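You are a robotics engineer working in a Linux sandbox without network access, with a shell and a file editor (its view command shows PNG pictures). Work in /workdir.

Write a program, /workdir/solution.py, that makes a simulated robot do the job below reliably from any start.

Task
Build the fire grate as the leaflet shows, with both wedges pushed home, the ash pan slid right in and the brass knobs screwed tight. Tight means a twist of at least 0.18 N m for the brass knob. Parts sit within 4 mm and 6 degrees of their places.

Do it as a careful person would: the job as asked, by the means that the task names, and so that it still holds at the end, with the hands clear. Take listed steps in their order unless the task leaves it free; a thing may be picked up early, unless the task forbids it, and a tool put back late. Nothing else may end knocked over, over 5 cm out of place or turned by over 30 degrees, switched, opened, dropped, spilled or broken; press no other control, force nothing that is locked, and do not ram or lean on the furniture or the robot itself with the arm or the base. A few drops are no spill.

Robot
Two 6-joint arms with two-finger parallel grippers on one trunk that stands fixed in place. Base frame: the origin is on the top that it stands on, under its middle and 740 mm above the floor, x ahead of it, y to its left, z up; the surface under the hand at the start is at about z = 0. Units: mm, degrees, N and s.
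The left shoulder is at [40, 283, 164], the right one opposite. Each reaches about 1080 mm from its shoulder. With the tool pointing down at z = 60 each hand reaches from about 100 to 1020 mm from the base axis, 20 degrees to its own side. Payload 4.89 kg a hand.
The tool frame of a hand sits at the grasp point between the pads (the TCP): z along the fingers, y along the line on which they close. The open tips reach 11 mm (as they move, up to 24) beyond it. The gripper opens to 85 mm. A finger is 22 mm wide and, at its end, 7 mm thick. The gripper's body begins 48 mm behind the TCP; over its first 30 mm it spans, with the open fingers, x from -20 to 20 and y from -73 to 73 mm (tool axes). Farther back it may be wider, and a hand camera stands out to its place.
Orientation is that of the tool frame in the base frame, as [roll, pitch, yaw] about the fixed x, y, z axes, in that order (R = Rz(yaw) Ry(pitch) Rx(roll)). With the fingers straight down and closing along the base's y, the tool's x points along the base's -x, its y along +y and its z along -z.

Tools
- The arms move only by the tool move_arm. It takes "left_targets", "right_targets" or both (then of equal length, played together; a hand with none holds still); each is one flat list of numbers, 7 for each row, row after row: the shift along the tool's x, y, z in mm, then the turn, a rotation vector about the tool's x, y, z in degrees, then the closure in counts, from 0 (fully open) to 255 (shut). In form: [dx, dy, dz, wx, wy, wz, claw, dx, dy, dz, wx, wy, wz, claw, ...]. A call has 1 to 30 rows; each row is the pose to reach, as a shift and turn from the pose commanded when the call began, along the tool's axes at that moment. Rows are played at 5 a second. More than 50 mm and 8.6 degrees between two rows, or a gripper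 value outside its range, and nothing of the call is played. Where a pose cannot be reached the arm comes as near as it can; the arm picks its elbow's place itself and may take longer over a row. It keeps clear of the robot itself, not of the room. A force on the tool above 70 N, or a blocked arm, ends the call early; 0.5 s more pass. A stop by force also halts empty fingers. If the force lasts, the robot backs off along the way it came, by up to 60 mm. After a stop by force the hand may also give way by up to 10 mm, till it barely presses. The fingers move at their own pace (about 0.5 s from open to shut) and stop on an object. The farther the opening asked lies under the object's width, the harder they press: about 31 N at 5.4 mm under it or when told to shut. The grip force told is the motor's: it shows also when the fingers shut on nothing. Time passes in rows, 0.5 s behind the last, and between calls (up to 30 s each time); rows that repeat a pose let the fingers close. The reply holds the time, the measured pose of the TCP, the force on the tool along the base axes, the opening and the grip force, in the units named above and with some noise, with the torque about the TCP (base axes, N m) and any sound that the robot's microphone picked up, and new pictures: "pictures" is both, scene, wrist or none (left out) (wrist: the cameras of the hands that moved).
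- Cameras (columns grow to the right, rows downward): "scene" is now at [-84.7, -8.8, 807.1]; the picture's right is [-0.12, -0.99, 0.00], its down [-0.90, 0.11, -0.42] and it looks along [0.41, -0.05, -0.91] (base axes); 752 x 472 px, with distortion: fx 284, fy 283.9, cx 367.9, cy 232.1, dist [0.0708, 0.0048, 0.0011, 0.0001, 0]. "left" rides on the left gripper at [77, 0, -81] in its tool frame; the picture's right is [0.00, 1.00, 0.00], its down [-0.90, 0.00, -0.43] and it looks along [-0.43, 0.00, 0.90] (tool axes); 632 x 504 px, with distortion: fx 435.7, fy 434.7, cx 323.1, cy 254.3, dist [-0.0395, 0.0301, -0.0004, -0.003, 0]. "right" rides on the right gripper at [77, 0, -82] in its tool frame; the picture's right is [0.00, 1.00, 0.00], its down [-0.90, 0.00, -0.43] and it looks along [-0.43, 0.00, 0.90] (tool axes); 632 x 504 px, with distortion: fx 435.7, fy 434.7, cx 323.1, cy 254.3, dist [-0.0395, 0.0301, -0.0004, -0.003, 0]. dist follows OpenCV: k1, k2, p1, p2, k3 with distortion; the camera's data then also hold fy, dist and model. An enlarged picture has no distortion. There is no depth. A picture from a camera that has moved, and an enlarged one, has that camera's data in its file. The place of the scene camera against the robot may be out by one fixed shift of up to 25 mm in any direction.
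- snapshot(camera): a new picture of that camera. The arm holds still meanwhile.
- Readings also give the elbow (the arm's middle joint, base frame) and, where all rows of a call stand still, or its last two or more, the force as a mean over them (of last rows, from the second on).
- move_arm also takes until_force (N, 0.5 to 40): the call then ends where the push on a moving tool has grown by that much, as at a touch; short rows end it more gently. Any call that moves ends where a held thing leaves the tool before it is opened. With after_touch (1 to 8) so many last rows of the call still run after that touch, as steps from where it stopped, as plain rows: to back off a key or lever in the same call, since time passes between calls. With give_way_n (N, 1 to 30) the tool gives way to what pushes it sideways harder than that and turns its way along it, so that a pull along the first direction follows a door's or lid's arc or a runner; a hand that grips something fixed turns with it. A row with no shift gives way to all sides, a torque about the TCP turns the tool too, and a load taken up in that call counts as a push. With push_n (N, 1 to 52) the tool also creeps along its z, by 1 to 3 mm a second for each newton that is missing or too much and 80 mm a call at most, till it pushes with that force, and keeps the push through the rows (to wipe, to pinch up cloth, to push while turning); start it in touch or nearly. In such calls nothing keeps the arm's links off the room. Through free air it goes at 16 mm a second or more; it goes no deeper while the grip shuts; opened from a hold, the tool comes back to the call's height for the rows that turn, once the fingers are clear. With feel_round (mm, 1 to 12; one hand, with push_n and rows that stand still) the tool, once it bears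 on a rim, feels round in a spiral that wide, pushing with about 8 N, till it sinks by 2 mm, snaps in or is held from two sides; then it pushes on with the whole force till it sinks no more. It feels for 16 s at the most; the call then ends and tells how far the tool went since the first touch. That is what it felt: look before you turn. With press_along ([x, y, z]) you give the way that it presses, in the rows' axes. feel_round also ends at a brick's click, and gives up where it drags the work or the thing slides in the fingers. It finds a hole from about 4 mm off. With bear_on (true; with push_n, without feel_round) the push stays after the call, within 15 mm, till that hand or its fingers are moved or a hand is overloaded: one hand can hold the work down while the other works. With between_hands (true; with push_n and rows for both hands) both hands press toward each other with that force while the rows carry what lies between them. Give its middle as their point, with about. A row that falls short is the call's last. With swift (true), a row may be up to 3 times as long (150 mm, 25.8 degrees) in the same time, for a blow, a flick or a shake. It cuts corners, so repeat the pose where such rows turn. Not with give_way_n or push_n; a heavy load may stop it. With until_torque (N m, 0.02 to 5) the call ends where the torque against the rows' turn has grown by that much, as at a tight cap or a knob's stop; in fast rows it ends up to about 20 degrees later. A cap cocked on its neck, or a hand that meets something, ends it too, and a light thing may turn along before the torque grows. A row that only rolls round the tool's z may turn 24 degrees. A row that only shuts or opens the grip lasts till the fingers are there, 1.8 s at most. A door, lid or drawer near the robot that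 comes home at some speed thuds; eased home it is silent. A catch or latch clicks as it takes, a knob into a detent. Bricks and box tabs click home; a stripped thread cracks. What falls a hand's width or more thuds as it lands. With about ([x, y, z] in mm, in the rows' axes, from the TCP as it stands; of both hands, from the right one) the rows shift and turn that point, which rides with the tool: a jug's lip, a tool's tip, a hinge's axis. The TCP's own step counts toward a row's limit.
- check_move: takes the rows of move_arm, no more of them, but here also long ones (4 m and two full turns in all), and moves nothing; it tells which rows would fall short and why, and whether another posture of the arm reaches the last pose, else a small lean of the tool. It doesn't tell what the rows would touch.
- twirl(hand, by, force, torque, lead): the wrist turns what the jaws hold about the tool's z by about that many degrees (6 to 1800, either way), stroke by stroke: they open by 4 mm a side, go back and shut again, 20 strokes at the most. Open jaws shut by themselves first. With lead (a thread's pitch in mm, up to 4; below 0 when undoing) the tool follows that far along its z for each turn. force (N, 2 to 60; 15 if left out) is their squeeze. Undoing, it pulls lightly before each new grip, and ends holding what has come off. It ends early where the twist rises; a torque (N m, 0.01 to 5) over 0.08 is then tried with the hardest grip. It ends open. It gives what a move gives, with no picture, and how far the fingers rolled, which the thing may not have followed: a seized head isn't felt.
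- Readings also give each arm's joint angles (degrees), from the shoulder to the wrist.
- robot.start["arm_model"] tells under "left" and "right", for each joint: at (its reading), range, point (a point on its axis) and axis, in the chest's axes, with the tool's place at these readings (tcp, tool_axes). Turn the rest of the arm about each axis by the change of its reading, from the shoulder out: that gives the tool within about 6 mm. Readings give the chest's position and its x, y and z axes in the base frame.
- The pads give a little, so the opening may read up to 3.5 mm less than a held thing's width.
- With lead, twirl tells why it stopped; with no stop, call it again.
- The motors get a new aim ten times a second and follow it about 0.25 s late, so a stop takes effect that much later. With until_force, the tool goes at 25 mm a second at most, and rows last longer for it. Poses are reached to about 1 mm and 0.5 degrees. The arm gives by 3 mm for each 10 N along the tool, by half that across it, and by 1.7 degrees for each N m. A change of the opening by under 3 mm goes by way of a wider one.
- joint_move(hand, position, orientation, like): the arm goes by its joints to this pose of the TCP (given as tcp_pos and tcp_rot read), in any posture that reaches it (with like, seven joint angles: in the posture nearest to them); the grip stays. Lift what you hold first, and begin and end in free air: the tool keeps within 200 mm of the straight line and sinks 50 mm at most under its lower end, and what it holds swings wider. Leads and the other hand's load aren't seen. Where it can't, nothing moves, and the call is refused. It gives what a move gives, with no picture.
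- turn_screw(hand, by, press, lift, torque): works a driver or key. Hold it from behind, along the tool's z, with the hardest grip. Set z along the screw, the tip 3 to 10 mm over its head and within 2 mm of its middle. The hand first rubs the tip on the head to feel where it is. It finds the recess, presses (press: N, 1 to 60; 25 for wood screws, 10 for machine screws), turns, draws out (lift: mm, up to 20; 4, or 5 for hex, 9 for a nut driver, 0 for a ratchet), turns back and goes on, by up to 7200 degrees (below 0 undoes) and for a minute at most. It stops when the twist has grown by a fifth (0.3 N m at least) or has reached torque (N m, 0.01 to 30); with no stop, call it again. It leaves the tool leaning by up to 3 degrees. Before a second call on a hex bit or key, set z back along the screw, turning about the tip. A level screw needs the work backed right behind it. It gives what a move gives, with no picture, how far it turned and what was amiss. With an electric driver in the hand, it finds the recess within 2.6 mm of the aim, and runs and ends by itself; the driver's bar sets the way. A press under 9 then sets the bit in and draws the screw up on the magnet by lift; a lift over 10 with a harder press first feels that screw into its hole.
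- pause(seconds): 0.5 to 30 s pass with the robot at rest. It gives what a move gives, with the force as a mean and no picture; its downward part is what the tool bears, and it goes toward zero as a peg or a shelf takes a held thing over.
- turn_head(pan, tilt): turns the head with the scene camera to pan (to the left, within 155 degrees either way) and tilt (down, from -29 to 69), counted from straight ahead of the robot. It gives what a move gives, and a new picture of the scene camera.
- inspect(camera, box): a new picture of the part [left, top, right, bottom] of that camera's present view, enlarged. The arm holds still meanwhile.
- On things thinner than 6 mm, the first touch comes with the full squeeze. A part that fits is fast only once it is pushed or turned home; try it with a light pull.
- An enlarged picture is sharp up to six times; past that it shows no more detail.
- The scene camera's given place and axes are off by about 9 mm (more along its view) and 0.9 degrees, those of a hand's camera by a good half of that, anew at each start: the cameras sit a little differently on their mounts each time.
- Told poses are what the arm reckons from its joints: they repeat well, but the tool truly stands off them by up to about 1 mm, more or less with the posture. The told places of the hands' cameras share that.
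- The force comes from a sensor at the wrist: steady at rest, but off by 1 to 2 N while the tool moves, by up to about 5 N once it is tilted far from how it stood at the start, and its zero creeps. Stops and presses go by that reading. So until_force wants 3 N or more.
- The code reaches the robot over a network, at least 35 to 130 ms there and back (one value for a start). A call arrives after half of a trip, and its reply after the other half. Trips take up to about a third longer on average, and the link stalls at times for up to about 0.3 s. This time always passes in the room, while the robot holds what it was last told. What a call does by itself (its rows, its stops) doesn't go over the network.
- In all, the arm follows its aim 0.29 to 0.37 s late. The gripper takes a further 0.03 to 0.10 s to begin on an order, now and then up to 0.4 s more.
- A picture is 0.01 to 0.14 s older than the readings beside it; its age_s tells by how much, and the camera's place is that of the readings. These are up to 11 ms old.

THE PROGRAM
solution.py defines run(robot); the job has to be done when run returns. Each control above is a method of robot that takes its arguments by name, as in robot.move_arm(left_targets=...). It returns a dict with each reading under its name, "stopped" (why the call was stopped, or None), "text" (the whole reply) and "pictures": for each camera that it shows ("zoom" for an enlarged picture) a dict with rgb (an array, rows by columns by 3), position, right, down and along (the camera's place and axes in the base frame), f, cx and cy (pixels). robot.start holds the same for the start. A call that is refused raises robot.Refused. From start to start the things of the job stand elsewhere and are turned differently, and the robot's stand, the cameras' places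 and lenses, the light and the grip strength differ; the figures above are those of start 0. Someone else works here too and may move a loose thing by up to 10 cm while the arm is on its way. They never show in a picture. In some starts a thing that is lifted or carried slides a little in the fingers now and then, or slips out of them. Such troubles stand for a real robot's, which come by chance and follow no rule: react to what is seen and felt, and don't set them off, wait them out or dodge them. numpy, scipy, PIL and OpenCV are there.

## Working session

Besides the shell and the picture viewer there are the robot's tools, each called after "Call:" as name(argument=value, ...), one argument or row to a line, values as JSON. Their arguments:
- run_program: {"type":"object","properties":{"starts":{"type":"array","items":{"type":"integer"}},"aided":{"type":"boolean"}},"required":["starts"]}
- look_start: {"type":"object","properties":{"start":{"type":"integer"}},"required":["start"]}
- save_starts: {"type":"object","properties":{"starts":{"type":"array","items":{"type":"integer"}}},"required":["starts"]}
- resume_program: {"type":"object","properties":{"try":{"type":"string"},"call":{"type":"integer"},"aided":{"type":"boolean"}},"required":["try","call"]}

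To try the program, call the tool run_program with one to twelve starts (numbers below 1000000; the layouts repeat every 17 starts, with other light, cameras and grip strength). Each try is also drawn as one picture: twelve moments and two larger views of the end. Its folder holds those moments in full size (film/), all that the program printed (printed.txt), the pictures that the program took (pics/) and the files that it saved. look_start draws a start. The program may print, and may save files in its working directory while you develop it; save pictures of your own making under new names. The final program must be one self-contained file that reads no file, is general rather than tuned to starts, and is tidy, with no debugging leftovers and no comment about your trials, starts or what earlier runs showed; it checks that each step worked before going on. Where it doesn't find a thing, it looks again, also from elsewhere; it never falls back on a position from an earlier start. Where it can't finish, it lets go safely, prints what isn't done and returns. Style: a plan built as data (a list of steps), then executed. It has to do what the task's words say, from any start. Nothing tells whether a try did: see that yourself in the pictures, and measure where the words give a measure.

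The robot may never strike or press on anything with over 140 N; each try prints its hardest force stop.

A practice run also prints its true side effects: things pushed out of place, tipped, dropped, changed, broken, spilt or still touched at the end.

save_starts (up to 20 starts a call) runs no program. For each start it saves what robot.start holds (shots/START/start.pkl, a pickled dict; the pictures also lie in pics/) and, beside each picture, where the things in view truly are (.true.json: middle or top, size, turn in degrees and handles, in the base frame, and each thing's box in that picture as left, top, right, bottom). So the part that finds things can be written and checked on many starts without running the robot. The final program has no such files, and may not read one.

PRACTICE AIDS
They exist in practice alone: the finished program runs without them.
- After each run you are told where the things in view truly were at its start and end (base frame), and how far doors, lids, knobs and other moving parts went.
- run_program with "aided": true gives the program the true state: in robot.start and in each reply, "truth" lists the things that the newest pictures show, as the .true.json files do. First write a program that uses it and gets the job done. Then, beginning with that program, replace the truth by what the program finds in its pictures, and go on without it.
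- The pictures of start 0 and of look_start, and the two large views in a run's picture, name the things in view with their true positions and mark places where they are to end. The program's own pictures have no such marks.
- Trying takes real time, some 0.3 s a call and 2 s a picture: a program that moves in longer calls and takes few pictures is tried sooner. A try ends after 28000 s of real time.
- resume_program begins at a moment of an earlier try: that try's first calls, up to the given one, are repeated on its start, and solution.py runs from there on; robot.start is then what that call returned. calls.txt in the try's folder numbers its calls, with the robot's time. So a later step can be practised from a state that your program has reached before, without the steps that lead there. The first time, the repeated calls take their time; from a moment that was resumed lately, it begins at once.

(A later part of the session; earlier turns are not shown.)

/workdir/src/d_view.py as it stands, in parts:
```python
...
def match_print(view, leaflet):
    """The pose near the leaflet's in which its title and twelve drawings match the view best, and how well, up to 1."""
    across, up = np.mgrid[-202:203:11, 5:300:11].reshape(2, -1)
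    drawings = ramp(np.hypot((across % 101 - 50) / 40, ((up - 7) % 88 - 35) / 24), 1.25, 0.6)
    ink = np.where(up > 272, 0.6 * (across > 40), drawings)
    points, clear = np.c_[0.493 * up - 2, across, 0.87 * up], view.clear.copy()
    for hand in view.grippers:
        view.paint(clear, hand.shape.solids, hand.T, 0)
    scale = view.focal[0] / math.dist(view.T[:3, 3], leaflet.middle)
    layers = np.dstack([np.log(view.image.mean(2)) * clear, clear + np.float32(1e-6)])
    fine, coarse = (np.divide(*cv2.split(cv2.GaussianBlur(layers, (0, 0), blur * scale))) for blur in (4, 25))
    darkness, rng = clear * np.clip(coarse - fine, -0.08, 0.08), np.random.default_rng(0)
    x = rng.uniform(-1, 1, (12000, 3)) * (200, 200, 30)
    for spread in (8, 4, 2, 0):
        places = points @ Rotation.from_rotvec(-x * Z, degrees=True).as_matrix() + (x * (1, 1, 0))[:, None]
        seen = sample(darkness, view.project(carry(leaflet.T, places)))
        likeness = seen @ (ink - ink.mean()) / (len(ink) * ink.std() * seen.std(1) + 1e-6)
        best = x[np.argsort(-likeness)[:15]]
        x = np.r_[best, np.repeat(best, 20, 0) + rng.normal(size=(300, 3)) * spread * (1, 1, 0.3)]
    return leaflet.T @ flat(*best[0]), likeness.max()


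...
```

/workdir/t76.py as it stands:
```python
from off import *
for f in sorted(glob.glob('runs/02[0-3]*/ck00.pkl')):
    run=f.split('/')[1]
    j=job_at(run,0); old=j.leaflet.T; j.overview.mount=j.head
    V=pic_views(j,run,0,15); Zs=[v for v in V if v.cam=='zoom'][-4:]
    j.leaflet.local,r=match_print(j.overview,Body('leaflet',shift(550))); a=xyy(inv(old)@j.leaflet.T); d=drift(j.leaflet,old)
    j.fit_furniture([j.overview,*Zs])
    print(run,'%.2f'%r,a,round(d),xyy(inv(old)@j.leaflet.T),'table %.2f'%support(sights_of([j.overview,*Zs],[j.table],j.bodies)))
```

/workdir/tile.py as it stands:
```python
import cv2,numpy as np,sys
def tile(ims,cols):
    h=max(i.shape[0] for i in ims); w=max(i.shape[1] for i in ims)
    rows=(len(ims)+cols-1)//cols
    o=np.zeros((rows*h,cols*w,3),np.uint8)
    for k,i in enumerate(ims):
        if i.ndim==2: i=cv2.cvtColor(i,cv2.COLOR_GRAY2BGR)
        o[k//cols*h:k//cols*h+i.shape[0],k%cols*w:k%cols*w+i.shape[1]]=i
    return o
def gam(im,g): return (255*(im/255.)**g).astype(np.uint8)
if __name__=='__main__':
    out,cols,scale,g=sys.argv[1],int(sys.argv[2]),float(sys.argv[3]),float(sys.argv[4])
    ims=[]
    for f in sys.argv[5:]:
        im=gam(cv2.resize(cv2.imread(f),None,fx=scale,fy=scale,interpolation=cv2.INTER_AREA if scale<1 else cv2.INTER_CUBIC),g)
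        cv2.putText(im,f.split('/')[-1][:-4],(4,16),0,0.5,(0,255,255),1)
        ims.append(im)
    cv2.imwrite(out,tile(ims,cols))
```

```bash
cd /workdir; cat src/j_job.py
```

```text
# ---------------------------------------------------------------------------
# Building the grate
# ---------------------------------------------------------------------------

# For each kind of part: how far above its place it can first touch, and the turns that leave it the same.
ENTRY = {"bar": 9, "keeper": 29, "fireback": 42, "post": 38, "plain rail": 67, "twisted rail": 21, "knob": 10}
ALIKE = {"bar": 180, "keeper": 180, "fireback": 180, "post": 90, "plain rail": 180, "twisted rail": 180, "knob": 30}
# How far off its place a part may look, and how far short of it one may be that is in but not yet home.
LEEWAY = (5.0, 5.0, 2.8)
SHORT = {"wedge": (-22, 0, 0), "pan": (0, -75, 3), "knob": (0, 0, 5)}
PECKS = ((0, 0), (0, 0), (1.2, 0), (-1.2, 0), (0, 1.2), (0, -1.2))
WEDGE_PECKS = (0, 0, 0.6, -0.6, 1.2, -1.2, 1.8, -1.8)
# How far past the leaflet's place a wedge is pushed, so that its taper takes up most of the play in the lug.
WEDGE_BITE = 2.6
THREAD, THREAD_PITCH, TIGHT = 6.2, 1.0, 0.3
PAN_HANDLE_END, PAN_TILTS = 106.8, (0, 8, 16, 22, 28, 34, 40)
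MOST_ATTEMPTS = 8


class Job(Handler):
    def __init__(self, robot, plan):
        super().__init__(robot)
        self.plan, self.done, self.watcher = plan, {}, None
        self.haunts += [Body(step.kind, step.goal, self.frame) for step in plan if not step.finishing]

    # What is where

    def occupant(self, step):
        """The part that sits in a step's place, or None."""
        alike, short = ALIKE.get(step.kind, 360), np.array(SHORT.get(step.kind, (0, 0, 0)))
        for part in self.parts(step.kind):
            L, corners = inv(self.frame.T @ step.goal) @ part.T, part.shape.corners
            off = carry(L @ turn(Z, -alike * round(heading(L[:3, 0]) / alike)), corners) - corners
            if part.on not in self.arms and np.all(np.abs(off - short / 2) < LEEWAY + 0.6 * np.abs(short)):
                return part
        return None

    def undone(self):
        return [step for step in self.plan if self.done.get(step.name) not in self.bodies]

    def loose(self, kind=None):
        fitted = [self.occupant(step) for step in self.plan]
        return [part for part in self.parts(kind) if part not in fitted]

    def strays(self):
        """The loose parts that lie in the frame or against it or another part, the topmost first."""
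        found = [part for part in self.loose()
                 if np.all(np.abs(carry(inv(self.frame.T), part.middle)[:2]) < (SIDE, SLOT))
                 or any(separation(part, other, 2) < 2 for other in (self.frame, *self.parts()) if other is not part)]
        return sorted(found, key=lambda part: -part.middle[2])

    # Measuring at the frame

    def watch(self, arm, point, tools):
        """Has the other hand look at a point from the side, clear of these poses of the working hand."""
        across = heading(tools[0][:3, 1])
        bearings = [across + angle for angle in (30, -30, 150, -150)]
        twirled = [tools[-1] @ turn(Z, yaw) for yaw in range(45, 360, 45) if self.current.kind == "knob"]
        postures = [arm.posture(T) for T in (*tools, *twirled, tools[-1] @ shift(z=-RETREAT))]
        found = self.aim_camera(arm.other, point, bearings, 35, 280 + self.current.shape.radius / 2, postures)
        self.watcher = arm.other if found else None

    def dismiss_watcher(self):
        watcher, self.watcher = self.watcher, None
        for stand in self.stands_clear_of(watcher, [watcher.other.posture()]) if watcher else ():
            if self.reach(watcher, stand.gripper.T):
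                break

    def close_views(self, arm, part):
        """Pictures of a part over or on the frame, with the frame fitted to them."""
        width, before = 220 + 1.6 * part.shape.radius, self.frame.T
        views = [self.snap(arm), self.zoom(part.middle, width)]
        views += [self.zoom(part.middle, width, self.watcher)] if self.watcher else []
        self.frame.local = flat(*before[:2, 3], heading(before[:3, 0]))
        scan(sights_of(views, [self.frame], self.bodies), sliding(self.frame, 8, 3), 2)
        sights = sights_of(views, [self.frame], self.bodies)
        adjust(sights, [Slack(self.frame, (3, 3, 0.7, 0.1, 0.1, 1.5)),
                        *(Slack(view, (1.5, 1.5, 1.5, 0.05, 0.05, 0.1)) for view in views[1:])])
        print('     frame', untwist(inv(before) @ self.frame.T), [round(support([s]), 2) for s in sights], *[untwist(v.local)[:3] for v in views[1:]])  #DBG
        if support(sights) < 0.5:
            self.frame.local = before
            raise Trouble("the frame is not where it was")
        return views

    def measure_seat(self, arm, step, part):
        """Looks how a part sits, and returns its offset from its place."""
        views, fits, short = self.close_views(arm, part), [], np.abs(SHORT.get(part.kind, (0, 0, 0)))
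        scan(sights_of(views, [part], self.bodies), Slack(part, (*short / 2, 0, 0, 0)), 2)
        L, rises = inv(step.goal) @ part.local, short[2] > 0
        for seated in (False, True):
            part.local = step.goal @ (flat(*L[:2, 3], heading(L[:3, 0]), rises * L[2, 3]) if seated else L)
            sights = sights_of(views, [part], self.bodies)
            slack = Slack(part, (2, 2, 2 * rises, 0, 0, 1)) if seated else floating(part, 2, 1)
            adjust(sights, [slack], (4, 2.5, 1.5, 1))
            fits.append((support(sights) + 0.07 * seated, seated, part.local))
        share, _, part.local = max(fits)
        self.note('seat', views, [part, self.frame], [round(f[0], 2) for f in fits], untwist(inv(self.frame.T @ step.goal) @ part.T))  #DBG
        if share < 0.55 or self.occupant(step) is not part:
            raise Trouble(f"the {part.kind} is not seen in its place")
        return carry(inv(self.frame.T @ step.goal), part.T[:3, 3])

    def lean_of_posts(self, views, goal):
        """How a rail or a knob has to be shifted and turned, in the frame's axes, to meet the tops of the posts."""
        posts = [post for post in self.parts("post") if post.on is self.frame]
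        for post in posts:
            adjust(sights_of(views, [post], self.bodies), [Slack(post, (0.1, 0.1, 0.3, 0.3, 0.3, 2), shift(z=20))])
        left, right = sorted((carry(post.local, 125 * Z)[:2] for post in posts), key=lambda top: top[0])
        x, y = left + (right - left) * (goal[0, 3] + SIDE) / (2 * SIDE)
        return flat(x, y, heading(right - left)) @ shift(*-goal[:2, 3])

    def line_up(self, arm, *ways):
        """Looks, and returns the tool's poses for the first of the held part's ways (in the frame's axes) with room."""
        part, lean = arm.held, np.eye(4)
        views = self.close_views(arm, part)
        self.check_grip(arm, views)
        if part.kind in ("plain rail", "twisted rail", "knob"):
            lean = self.lean_of_posts(views, ways[0][-1])
            print('     lean', (lean @ ways[0][-1] - ways[0][-1])[:2, 3], round(heading(lean[:3, 0]), 2))  #DBG
        eccentric = np.linalg.norm(part.local[:2, 3]) + 25 * np.linalg.norm(part.local[:2, 2])
        for way in ways if part.kind != "knob" or eccentric < 5 else ():
            tools = [self.frame.T @ lean @ P @ inv(part.local) for P in way]
            if min(self.room_for(arm, [Posture(arm, T, arm.opening)]) for T in stepped(tools, 20)) > -1.5:
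                break
        else:
            raise Trouble(f"the {part.kind} has slid too far in the fingers")
        if any(ball_gap(arm.posture(T).whole, arm.other.posture().whole) < OTHER_ARM_MARGIN
               for T in (*tools, tools[-1] @ shift(z=-RETREAT))):
            self.dismiss_watcher()
        return tools

    # Bringing parts

    def fetch(self, kind, ways):
        """Brings a part to the start of one of the ways (in the frame's axes). Returns the arm and that way."""
        for again in range(5):
            strays, parts = self.strays(), self.loose(kind)
            if not parts:
                raise Trouble(f"no {kind} was found")
            if strays and strays[0].kind != kind and self.shift_aside(strays[0]):
                continue
            placed = [Way([self.frame.T @ P for P in way.poses], way.cost) for way in ways]
            move = (self.pick_up([part for part in strays if part in parts], placed, pass_upright=again)
                    or self.pick_up(parts, placed, pass_upright=again))
            if move:
                arm, tools = move.arm, [P @ move.grasp.hold for P in move.way.poses]
                self.travel(arm, tools[0], [arm.posture(T) for T in tools])
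                self.watch(arm, (move.part.middle + carry(move.way.poses[-1], move.part.shape.middle)) / 2, tools)
                return arm, [inv(self.frame.T) @ P for P in move.way.poses]
            beside = [other for other in self.loose()
                      if other not in parts and separation(parts[0], other, ELBOW_ROOM) < ELBOW_ROOM - 5]
            if not any(map(self.shift_aside, parts)) and again and not any(self.shift_aside(b, parts) for b in beside):
                break
        self.failed.clear()
        raise Trouble(f"no hand can bring the {kind} to its place")

    def lower(self, step, short):
        """Fetches a part and lowers it until it rests, at most `short` above its place. Returns the arm."""
        heights = ENTRY[step.kind] + 22, ENTRY[step.kind] + 5, 0
        arm, way = self.fetch(step.kind, [Way([raised(step.goal @ turn(Z, yaw), height) for height in heights],
                                              yaw * (step.kind == "fireback") / 60)
                                          for yaw in range(0, 360, ALIKE[step.kind])])
        for peck in PECKS:
            above, entry, home = self.line_up(arm, [shift(*peck) @ P for P in way])
            self.follow(arm, [raised(entry, 10), entry], pace=0.4)
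            if not self.touch(arm, raised(entry, -10), 7, step=2):
                self.touch(arm, raised(home, -3), 7, step=4)
            self.say(arm, 'in', untwist(inv(home) @ arm.T))  #DBG
            if arm.T[2, 3] - home[2, 3] <= short:
                return arm
            self.follow(arm, [raised(arm.aim, above[2, 3] - arm.aim[2, 3])], pace=0.3)
        raise Trouble(f"the {step.kind} does not go in")

    def creep(self, arm, direction, distance):
        """Pushes in small steps until the hand has gone that far or meets a firm stop. True at a stop."""
        start, force = arm.T[:3, 3], arm.force
        if distance > 5 and self.touch(arm, pose((distance - 3) * direction) @ arm.aim, 8):
            return True
        for _ in range(20):
            firm = (force - arm.force) @ direction > 4
            if firm or (arm.T[:3, 3] - start) @ direction > distance - 0.45:
                self.say(arm, 'crept', round(distance, 1), round((arm.T[:3, 3] - start) @ direction, 1), firm)  #DBG
                return firm
            self.play(arm, [pose(0.4 * direction) @ arm.aim] * 2)
        return False

    def reach_over(self, step):
        """Brings a hand over the part that is in a step's place, with the other one watching. Returns the move."""
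        part = self.occupant(step)
        move = self.choose([part], [Way([raised(part.T, 60), part.T], 0)])
        if move is None:
            raise Trouble(f"no hand can get at the {part.kind}")
        self.failed.append((move.arm, part.T @ move.grasp.take))
        self.hover(move)
        self.failed.pop()
        self.watch(move.arm, part.middle, [part.T @ move.grasp.take])
        return move

    def twirl(self, arm, degrees):
        """Screws a knob on by so many degrees at most. True if it came tight."""
        reply = self.call("twirl", hand=arm.hand, by=degrees, force=20, torque=TIGHT, lead=THREAD_PITCH)
        arm.aim = arm.T
        return "torque asked for" in reply["text"]

    # The kinds of step

    def set_in(self, step):
        arm = self.lower(step, 2.0)
        self.let_go(arm, self.frame)
        self.measure_seat(arm, step, self.current)

    def start_wedge(self, step):
        stages = ((-36, 25), (-36, 1.8), (-32, 1.8), (-18, 1.8), (-10, 0.6), (WEDGE_BITE, 0.6))
        arm, way = self.fetch("wedge", [Way([step.goal @ shift(x, 0, z) for x, z in stages], 0)])
        for aside in WEDGE_PECKS:
            above, entry, *inside, home = self.line_up(arm, [shift(y=aside) @ P for P in way])
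            self.follow(arm, [raised(entry, 10), entry], pace=0.4)
            if not any(self.touch(arm, tool, 6) for tool in inside):
                break
            self.say(arm, 'wedge caught', aside)  #DBG
            self.follow(arm, [entry, above], pace=0.2)
        else:
            raise Trouble("the wedge does not go in")
        inward = (self.frame.T @ step.goal)[:3, 0]
        self.creep(arm, inward, (home - arm.T)[:3, 3] @ inward - 0.2)
        self.let_go(arm, self.frame)
        self.measure_seat(arm, step, self.current)

    def push_wedge(self, step):
        """Measures how deep a wedge is in, and pushes it to its depth."""
        move, firm = self.reach_over(step), False
        inward = (self.frame.T @ step.goal)[:3, 0]
        for _ in range(6):
            short = WEDGE_BITE - self.measure_seat(move.arm, step, move.part)[0]
            if -0.6 < short < (5 if firm else 0.6):
                return
            self.grip(move)
            firm = self.creep(move.arm, np.sign(short) * inward, abs(short))
            self.let_go(move.arm, self.frame)
        raise Trouble("the wedge does not come to rest in its place")

    def pan_way(self, tilt):
        """The pan's way in, by its rear bottom edge; a tilt lifts the handle over what stands before the frame."""
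        lean = 24 * math.sin(math.radians(tilt))
        stages = ((-88 - lean, 80, tilt), (-88 - lean, 26, tilt), (-56 - lean, 9, tilt), (-54, 3, tilt),
                  (-32, 2, min(tilt, 13)), (-10, 2, min(tilt, 3)), (25, 1, 0))
        return Way([shift(0, y, z) @ turn(X, -angle) @ shift(0, -60) for y, z, angle in stages], 0)

    def clear_lane(self):
        """Chooses the tilt for the pan's way, and moves loose parts out of that way."""
        options, movable = [], [part for part in self.loose() if part.kind not in TOPPLING]
        for tilt in PAN_TILTS:
            lane = [Body("pan", self.frame.T @ P) for P in stepped(self.pan_way(tilt).poses, 15)]
            inside = [body for body in self.bodies if self.frame not in (body, body.on) and body.kind != "pan"
                      and min(separation(pan, body, 6) for pan in lane) < (6 if body in movable else 4)]
            options.append((tilt / 8 + sum(3 if body in movable else 100 for body in inside), tilt, inside, lane))
        _, tilt, inside, lane = min(options, key=lambda option: option[0])
        if any(self.shift_aside(body, lane) for body in inside if body in movable):
            return self.clear_lane()
        return tilt

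    def start_pan(self, step):
        least = self.clear_lane()
        arm, _ = self.fetch("pan", [self.pan_way(least)])
        tools = self.line_up(arm, *(self.pan_way(tilt).poses for tilt in PAN_TILTS if tilt >= least))
        self.follow(arm, tools[:1], pace=0.4)
        for done, tool in enumerate(tools[1:]):
            if self.touch(arm, tool, 8, step=5) and gap(arm.T, tool)[0] > 3:
                self.say(arm, 'pan stop', done, untwist(inv(tool) @ arm.T))  #DBG
                self.follow(arm, tools[done::-1], pace=0.2)
                raise Trouble("the pan met something on its way in")
        self.let_go(arm, self.frame)
        self.measure_seat(arm, step, self.current)

    def push_pan(self, step):
        """Pushes the pan against its stop, with shut fingers at its handle."""
        self.current = pan = self.occupant(step)
        short, options = -carry(inv(self.frame.T @ step.goal), pan.T[:3, 3])[1], []
        handle = pose(carry(pan.T, -PAN_HANDLE_END * Y) * (1, 1, 0), self.frame.T[:3, :3])
        for arm, lean, yaw in product(self.arms, (0, 15, -15, 30), (90, -90)):
            tool = shift(0, -PAD, 6 + abs(lean) / 6) @ turn(X, lean) @ flat(0, 0, yaw, finger_reach(0)) @ DOWN
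            tools = [handle @ shift(y=y) @ tool @ shift(z=-back) for y, back in ((-7, RETREAT), (-7, 0), (short, 0))]
            room = self.room_for(arm, [Posture(arm, T, 0) for T in stepped(tools, 15)], pan)
            options.append((abs(lean) / 10 + math.dist(arm.T[:3, 3], pan.middle) / 200 + gap(arm.T, tools[0])[1] / 100
                            - room + 100 * (room <= 0), arm, tools))
        _, arm, (above, behind, home) = min(options, key=lambda option: option[0])
        self.set_jaws(arm, 0)
        self.travel(arm, above, [arm.posture(behind), arm.posture(home)])
        self.watch(arm, pan.middle, [above, home, behind])
        if not self.touch(arm, behind, 6, step=5):
            self.touch(arm, pose(6 * handle[:3, 1]) @ home, 8, step=2)
        self.say(arm, 'pan home', untwist(inv(home) @ arm.T))  #DBG
        pan.put(self.frame.T @ step.goal @ shift(y=min(0, (arm.T - home)[:3, 3] @ handle[:3, 1])), self.frame)
        self.follow(arm, [behind, above], pace=0.6)
        self.open_wide(arm)
        if self.measure_seat(arm, step, pan)[1] < -1.5:
            raise Trouble("the pan stopped short")

    def start_knob(self, step):
        arm = self.lower(step, THREAD + 1.3)
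        self.twirl(arm, 540)
        self.let_go(arm, self.frame)
        self.current.local = raised(step.goal, self.current.local[2, 3] - step.goal[2, 3])
        self.measure_seat(arm, step, self.current)

    def tighten_knob(self, step):
        """Screws a knob down until the twist says twice running that it is tight."""
        move = self.reach_over(step)
        arm, knob = move.arm, move.part
        knob.put(pose(carry(self.frame.T @ step.goal, self.measure_seat(arm, step, knob)))
                 @ turn(Z, heading(knob.T[:3, 0])), self.frame)
        self.grip(move)
        tight = any(self.twirl(arm, 1200) and self.twirl(arm, 60) for _ in range(5))
        self.let_go(arm, self.frame)
        knob.local = step.goal
        if self.measure_seat(arm, step, knob)[2] > 1.5 or not tight:
            raise Trouble("the knob is not tight")

    # Working through the plan

    def perform(self, step):
        if step.finishing or not self.occupant(step):
            step.action(self, step)
        part = self.done[step.name] = self.occupant(step)
        print(f"{step.name}: {gap(part.T, self.frame.T @ step.goal)[0]:.1f} mm from its place")
        self.dismiss_watcher()

    def review(self, spot):
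        """Frees the hands, and brings what is known about the things around a spot up to date."""
        self.watcher = None
        self.free_hands()
        self.take_stock(spot)
        loose = self.loose()
        for part in self.parts():
            part.put(part.T, None if part in loose else self.frame)
        self.done = {name: part for name, part in self.done.items() if part not in loose}

    def attempt(self, action, *arguments):
        """Does something, and returns whether it went as planned."""
        try:
            action(*arguments)
        except Exception as fault:
            print("Trouble:", fault)
            self.blame(fault)  #DBG
            return False
        return True

    def carry_out(self):
        attempts, calm = Counter(), True
        while self.undone():
            if self.checkpoint(self.undone()[0], calm): return  #DBG
            calm = calm or self.attempt(self.review, self.current.middle)
            step = self.undone()[0]
            attempts[step.name] += 1
            if attempts[step.name] > MOST_ATTEMPTS:
                return
            calm = calm and self.attempt(self.perform, step)
            if not self.undone():
                calm = self.attempt(self.review, self.frame.middle)


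# `goal` is a part's place in the frame's axes. A finishing step works on the part that is already there.
Step = namedtuple("Step", "name kind goal action finishing", defaults=[False])


def in_and_home(name, kind, goal, start, finish):
    return [Step(f"{name} in", kind, goal, start), Step(f"{name} home", kind, goal, finish, finishing=True)]


PLAN = [
    *(Step(f"bar {n + 4}", "bar", flat(NOTCH * n, 0, 90, 43), Job.set_in) for n in (-3, 3, -2, 2, -1, 1, 0)),
    Step("keeper", "keeper", shift(z=57.7), Job.set_in),
    *in_and_home("left wedge", "wedge", flat(-147, 0, 0, 65.8), Job.start_wedge, Job.push_wedge),
    *in_and_home("right wedge", "wedge", flat(147, 0, 180, 65.8), Job.start_wedge, Job.push_wedge),
    Step("fireback", "fireback", shift(0, SLOT, 40), Job.set_in),
    *in_and_home("ash pan", "pan", shift(0, 12), Job.start_pan, Job.push_pan),
    Step("left post", "post", shift(-SIDE, FRONT, 18), Job.set_in),
    Step("right post", "post", shift(SIDE, FRONT, 18), Job.set_in),
    Step("plain rail", "plain rail", shift(0, FRONT, 80), Job.set_in),
    Step("twisted rail", "twisted rail", shift(0, FRONT, 126), Job.set_in),
    *in_and_home("left knob", "knob", shift(-SIDE, FRONT, 138), Job.start_knob, Job.tighten_knob),
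    *in_and_home("right knob", "knob", shift(SIDE, FRONT, 138), Job.start_knob, Job.tighten_knob),
]


def run(robot):
    job = Job(robot, PLAN)
    if job.attempt(job.survey):
        job.carry_out()
    if not job.attempt(job.free_hands):
        job.attempt(job.free_hands)
    undone = [step.name for step in job.undone()]
    print("Not done: " + ", ".join(undone) if undone else "The grate is built.")
```

```bash
cd /workdir; sed -i 's/((up - 7) % 88 - 35)/((up - 7) % 88 - 41)/; s/(across % 101 - 50)/(across % 101 - 49)/' src/d_view.py; python3 t76.py | head -12; OMP_NUM_THREADS=1 python3 t75.py | tr -s ' ' | sed 's/table.*//' | sort -t= -k2 | head -6; cat runs/024_start85/printed.txt; cat runs/024_start77/printed.txt
```

```text
020_start34 0.66 [-2.2  0.5 -0.5] 4 [ 0.5 -0.1 -0.1] table 0.60
020_start35 0.66 [-1.1 -0.1  0.6] 3 [ 0.2  0.8 -0.1] table 0.71
020_start36 0.68 [-0.9  1.  -0.3] 2 [ 0.7  0.5 -0.3] table 0.61
020_start37 0.68 [-0.8 -1.   0.2] 2 [ 0.7  0.4 -0. ] table 0.69
020_start38 0.64 [-1.4 -0.1 -0.7] 4 [ 0.3  0.4 -0.1] table 0.68
020_start40 0.66 [-3.2  1.4 -0.4] 5 [ 0.3  1.4 -0.1] table 0.64
020_start41 0.66 [-2.1 -0.4  0.2] 3 [ 0.6  0.  -0. ] table 0.65
020_start43 0.72 [-1.3 -0.7  0.1] 2 [ 0.8  0.6 -0.2] table 0.54
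020_start45 0.69 [-1.7 -1.2  0.1] 2 [ 0.3 -1.4 -0.2] table 0.59
020_start47 0.68 [-0.1 -1.2  0.9] 3 [1.1 0.4 0.2] table 0.64
020_start48 0.69 [-0.9 -0.8  0.6] 3 [1.  0.9 0.1] table 0.68
020_start50 0.66 [-2.2  0.6 -0.4] 4 [ 0.5 -0.5 -0.1] table 0.62
bar 1: 0.5 mm from its place
bar 7: 0.5 mm from its place
bar 2: 0.4 mm from its place
bar 6: 0.3 mm from its place
bar 3: 0.4 mm from its place
bar 5: 0.4 mm from its place
bar 4: 0.3 mm from its place
Trouble: the fingers closed to 0.0 mm on the keeper
Trouble: the left arm ended 431 mm short (stopped in row 1 (left hand): the held thing left the tool; the commanded pose is now the measured one)
keeper: 0.2 mm from its place
left wedge in: 0.4 mm from its place
left wedge home: 2.5 mm from its place
right wedge in: 2.2 mm from its place
right wedge home: 2.9 mm from its place
fireback: 0.2 mm from its place
Trouble: the pan has slid too far in the fingers
Trouble: the pan has slid too far in the fingers
Trouble: the pan has slid too far in the fingers
Trouble: the pan has slid too far in the fingers
Trouble: the pan has slid too far in the fingers
Trouble: the pan has slid too far in the fingers
Trouble: the pan has slid too far in the fingers
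Trouble: the pan has slid too far in the fingers
Not done: ash pan in, ash pan home, left post, right post, plain rail, twisted rail, left knob in, left knob home, right knob in, right knob home
bar 1: 0.7 mm from its place
bar 7: 0.5 mm from its place
bar 2: 0.7 mm from its place
bar 6: 0.3 mm from its place
bar 3: 0.3 mm from its place
bar 5: 0.3 mm from its place
bar 4: 0.2 mm from its place
keeper: 0.6 mm from its place
left wedge in: 3.3 mm from its place
left wedge home: 2.5 mm from its place
right wedge in: 2.4 mm from its place
right wedge home: 2.4 mm from its place
fireback: 0.4 mm from its place
Trouble: the left arm ended 186 mm short (stopped in row 11 (left hand): the held thing left the tool; the commanded pose is now the measured one)
Trouble: the pan met something on its way in
Trouble: the pan met something on its way in
Trouble: the pan is not where it was
Trouble: no hand can bring the pan to its place
Trouble: the fingers met something on their way to the pan
Trouble: no hand can bring the pan to its place
Trouble: the fingers met something on their way to the pan
Not done: ash pan in, ash pan home, left post, right post, plain rail, twisted rail, left knob in, left knob home, right knob in, right knob homemultiprocessing.pool.RemoteTraceback: 
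"""
Traceback (most recent call last):
  File "/workdir/t75.py", line 9, in one
    job.leaflet.local,r=match_print(job.overview,job.leaflet,200,30); t=time.process_time()-t
                        ~~~~~~~~~~~^^^^^^^^^^^^^^^^^^^^^^^^^^^^^^^^^
TypeError: match_print() takes 2 positional arguments but 4 were given
"""

The above exception was the direct cause of the following exception:

Traceback (most recent call last):
  File "/workdir/t75.py", line 20, in <module>
    with Pool(os.cpu_count()) as p: print('\n'.join(sorted(p.map(one,names.values()))))
                                                           ~~~~~^^^^^^^^^^^^^^^^^^^^
TypeError: match_print() takes 2 positional arguments but 4 were given
```

```bash
cd /workdir; cat src/y_dev.py; cat sim.py; ls runs/024_start85/pics/*.png | wc -l; tail -3 runs/024_start85/calls.txt
```

```text
# ---- development harness ----
import pickle, time, os, traceback
np.set_printoptions(suppress=True, precision=1, linewidth=200)
class Counting:
    def __init__(s, robot, n): s.r, s.n, s.start, s.Refused, s.last = robot, n, robot.start, robot.Refused, {}
    def __getattr__(s, name):
        def f(**kw):
            s.n += 1
            r = getattr(s.r, name)(**kw)
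            if 'left_tcp_pos' in r: s.last = r
            s.truth = r.get('truth') or []
            with open('log.pkl', 'ab') as fh: pickle.dump((s.n, name, kw, {k: ({c: {a: b for a, b in p.items() if a != 'rgb'} for c, p in v.items()} if k == 'pictures' else v) for k, v in r.items()}), fh)
            if name not in ('snapshot', 'inspect'):
                extra = [l[:230] for l in r['text'].split('\n') if not l.startswith(('left_', 'right_', 'time', 'chest', 'head', 'left joints', 'right joints', 'stops so', 'hardest press'))]
                if extra: print('      [%d]' % s.n, *[e.replace('the force on the tool changed by as much as was asked; the commanded pose now lies on the row\'s line, as far along as the tool got', 'touch') for e in extra])
            return r
        return f
def _note(self, tag, views, bodies, *info):
    print('    ', tag, self.robot.n, *info); ims = []
    for v in views:
        im = np.zeros((504, 752, 3), np.uint8); im[:v.size[1], :v.size[0]] = (255 * (v.rgb[..., ::-1] / 255.) ** .7)
        for s in sights_of([v], bodies, self.bodies):
            uv, _, _, ok = s.project()
            for q, o in zip(uv[ok], s.outline[ok]): cv2.circle(im, tuple(int(round(a * 16)) for a in q), 13, ((0, 0, 255) if s.body is bodies[0] else (255, 128, 0)) if o else (0, 255, 0), -1, cv2.LINE_AA, 4)
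        ims.append(im[:, :v.size[0]])
    cv2.imwrite('o%04d_%s.jpg' % (self.robot.n, tag), np.hstack(ims))
def _say(self, arm, tag, *info): print('    ', tag, self.robot.n, *info, 'F', arm.force, 'M', (np.array(self.robot.last[arm.hand + '_wrist_torque']) * 100).round(), 'w', arm.opening)
def _tell(self, m): print('   move', m.part.kind, m.part.T[:3, 3].round(), m.arm.hand, 'at', m.grasp.hold[:3, 3], 'z', m.grasp.take[:3, 2], 'open', m.opening, 'cost %.1f' % m.cost)
def _blame(self, e): print('   @', self.robot.n, '/'.join(f.name for f in traceback.extract_tb(e.__traceback__)[1:]), '' if isinstance(e, Trouble) else 'BUG ' + traceback.format_exc()[-400:])
def dump_views(views): return [(cv2.imencode('.png', v.rgb)[1], v.focal, v.centre, np.packbits(v.clear), v.T, [(g.T, g.shape.solids[0][:, 1].min() * 2) for g in v.grippers]) for v in views]
def _dump(self, tag, views): pickle.dump(dict(lost=[(b.kind, b.T) for b in self.lost], bodies=[(b.kind, b.T) for b in self.bodies], table=self.table.T, views=dump_views(views)), open('%s%04d.pkl' % (tag, self.robot.n), 'wb')) if self.lost else None
def _checkpoint(job, step, calm):
    B = job.bodies; i = [s.name for s in PLAN].index(step.name)
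    if any(a.held for a in job.arms): B = B + job.arms
    name = 'ck%02d.pkl' % i if calm else 'ck%02d_%d.pkl' % (i, job.robot.n)
    pickle.dump(dict(n=job.robot.n, step=i, calm=calm, bodies=[(b.kind, b.local, b.on and B.index(b.on)) for b in job.bodies], table=job.table.T, wall=job.wall, head=job.head.T,
                     lost=[(b.kind, b.T) for b in job.lost], done={k: B.index(b) for k, b in job.done.items() if b in B}, current=job.current.T, taken_from=job.taken_from, haunts=[(b.kind, b.T) for b in job.haunts if not b.on],
                     arms=[(a.mount.T, a.aim, a.jaws) for a in job.arms], last={k: v for k, v in job.robot.last.items() if k not in ('pictures', 'truth')}), open(name, 'wb'))
    print('CK', name[2:-4], step.name, 'call', job.robot.n, 't', job.robot.last.get('time'), 'cpu', round(time.process_time()))
    return i >= LAST
Rig.note, Rig.say, Rig.tell, Rig.blame, Rig.dump, Rig.checkpoint = _note, _say, _tell, _blame, _dump, _checkpoint
def load_state(job, c):
    B = job.bodies = [Body(k, T) for k, T, _ in c['bodies']]
    for b, (_, _, on) in zip(B, c['bodies']):
        b.on = None if on is None else (B + job.arms)[on]
        if b.on in job.arms: b.on.held = b
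        if b.kind in ('frame', 'leaflet'): setattr(job, b.kind, b)
    job.table.local, job.wall, job.head.local = c['table'], c['wall'], c['head']
    for a, (m, aim, jaws) in zip(job.arms, c['arms']): a.read(c['last']); a.mount.local, a.aim, a.jaws = m, aim, jaws
    job.haunts = [Body(s.kind, s.goal, job.frame) for s in PLAN if not s.finishing] + [Body(*x) for x in c.get('haunts', [])]
    job.lost = [Body(*x) for x in c.get('lost', [])]; job.current = Body('knob', c.get('current', job.frame.T)); job.taken_from = c.get('taken_from')
    job.done = {k: B[i] for k, i in c['done'].items()} if 'done' in c else {s.name: job.occupant(s) for s in PLAN}
real_run = run
def run(robot):
    try:
        if not RESUME:
            pickle.dump(dict(robot.start), open('start.pkl', 'wb'))
            if 'experiment' not in globals(): return real_run(Counting(robot, 0))
            job = Job(Counting(robot, 0), PLAN); job.survey()
        else:
            c = pickle.load(open(RESUME, 'rb')); robot = Counting(robot, c['n']); robot.start = pickle.load(open(os.path.dirname(RESUME) + '/start.pkl', 'rb')); pickle.dump(robot.start, open('start.pkl', 'wb')); robot.last = c['last']
            job = Job(robot, PLAN); load_state(job, c)
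            if not c.get('calm', True): job.attempt(job.review, job.current.middle)
        if 'experiment' in globals(): experiment(job)
        job.carry_out(); print('undone', [s.name for s in job.undone()][:3])
    except Exception: print(traceback.format_exc())
    finally: print((' ' * 100 + '\n') * 40)
"""Kinematic dry run of the planner: python3 sim.py [-v] run..."""
from off import *
import traceback
VERB='-v' in sys.argv
class Dry(Job):
    rows=0; calls=0
    def note(s,*a): pass
    say=dump=refit_part=search_around=note
    def tell(s,m):
        s.moves.append('%s%s%.0f'%(m.part.kind[:2],m.arm.hand[0].upper(),m.cost))
        if VERB: Rig.tell(s,m)
    def call(s,name,**kw): return dict(stopped='tight',text='torque asked for')
    def play(s,arm,poses,**o):
        s.rows+=len(poses); s.calls+=1; arm.local=arm.aim=poses[-1]
        arm.opening=np.array(float(arm.jaws or getattr(arm,'width',0))); return dict(stopped=None,text='')
    def grip(s,m):
        m.arm.width=m.grasp.width; super().grip(m)
    def release(s,arm): super().release(arm); arm.width=0
    def snap(s,*a): return None
    zoom=measure_grip=check_grip=close_views=snap
    def lean_of_posts(s,*a): return np.eye(4)
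    def line_up(s,*a):
        import io,contextlib
        with contextlib.redirect_stdout(io.StringIO()): return super().line_up(*a)
    def watch(s,*a): super().watch(*a); s.moves[-1]+='' if s.watcher else '!'
    def let_go(s,arm,on=None):
        if on: arm.held.put(s.frame.T@s.step.goal,on); s.release(arm)
        else: super().let_go(arm)
    def touch(s,arm,goal,f,step=3):
        if step==4: goal=raised(goal,3)
        return super().touch(arm,goal,f,step)
    def measure_seat(s,arm,step,part): return np.array([WEDGE_BITE,0,0])
def go(run,job=None,first=0,last=99):
    job=job or job_at(run,0,Dry); job.moves=[]; t=time.time()
    for st in PLAN[first:last]:
        job.step=st
        try: job.perform(st)
        except Exception as e:
            job.moves.append('FAIL %s @%s'%(e,'/'.join(f.name for f in traceback.extract_tb(e.__traceback__)[3:]))); break
    print(run,'%.0fs rows %d'%(time.time()-t,job.rows),*job.moves,flush=True); return job
if __name__=='__main__':
    for run in sys.argv[1:]:
        if run!='-v': go(run)
def upto(run,n):
    """A dry job with the first n steps done by magic."""
    job=job_at(run,0,Dry); job.moves=[]
    for st in PLAN[:n]:
        if not job.occupant(st): job.loose(st.kind)[0].put(job.frame.T@st.goal,job.frame)
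        job.done[st.name]=job.occupant(st)
    return job
def spy(job):
    def travel(arm,goal,later=()):
        try: Job.travel(job,arm,goal,later)
        except Trouble:
            print('from',arm.T[:3,3],why(job,arm.posture(),arm.other.posture().whole),'other',arm.other.T[:3,3],'goal',goal[:3,3],why(job,arm.posture(goal),arm.other.base),arm.kinematics.polar(arm.T),arm.kinematics.polar(goal))
            for s in job.stands_clear_of(arm.other,[arm.posture(goal),*later]): print(arm.other.stands.index(s),bool(job.route(arm,goal,s)),why(job,arm.posture(),s.whole),bool(job.route(arm.other,s.gripper.T,arm.posture())))
            raise
    job.travel=travel; return job
233
724 1553.4 s snapshot
725 1556.4 s move_arm
726 1556.5 s inspect
```

```bash
cd /workdir; sed -i 's/job.leaflet,200,30)/job.leaflet)/' t75.py; sed -i 's/((up - 7) % 88 - 41)/((up - 7) % 88 - 39)/' src/d_view.py; OMP_NUM_THREADS=1 python3 t75.py | tr -s ' ' | sed 's/table.*//' | sort -t= -k2 | head -6;  python3 tile.py v/a.png 5 0.5 0.8 $(ls runs/024_start85/pics/*.png | sort -t/ -k4 -n | tail -27 | head -20); python3 tile.py v/b.png 6 0.42 0.8 $(ls runs/024_start77/pics/*.png | sort -t/ -k4 -n | tail -n +112 | head -42)
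```

```text
 4 021_start55 leaflet err [-43. 18. 2.] r=0.59 t=1.0 
14 82 leaflet err [-46. 27. 0.] r=0.60 t=0.8 
13 1016 leaflet err [-21. -24. 0.] r=0.61 t=0.9 
 4 019_start21 leaflet err [19. 6. 1.] r=0.62 t=0.8 
15 024_start83 leaflet err [ 7. 5. -2.] r=0.62 t=0.8 
 4 1007 leaflet err [-19. 9. 2.] r=0.62 t=0.9 
```

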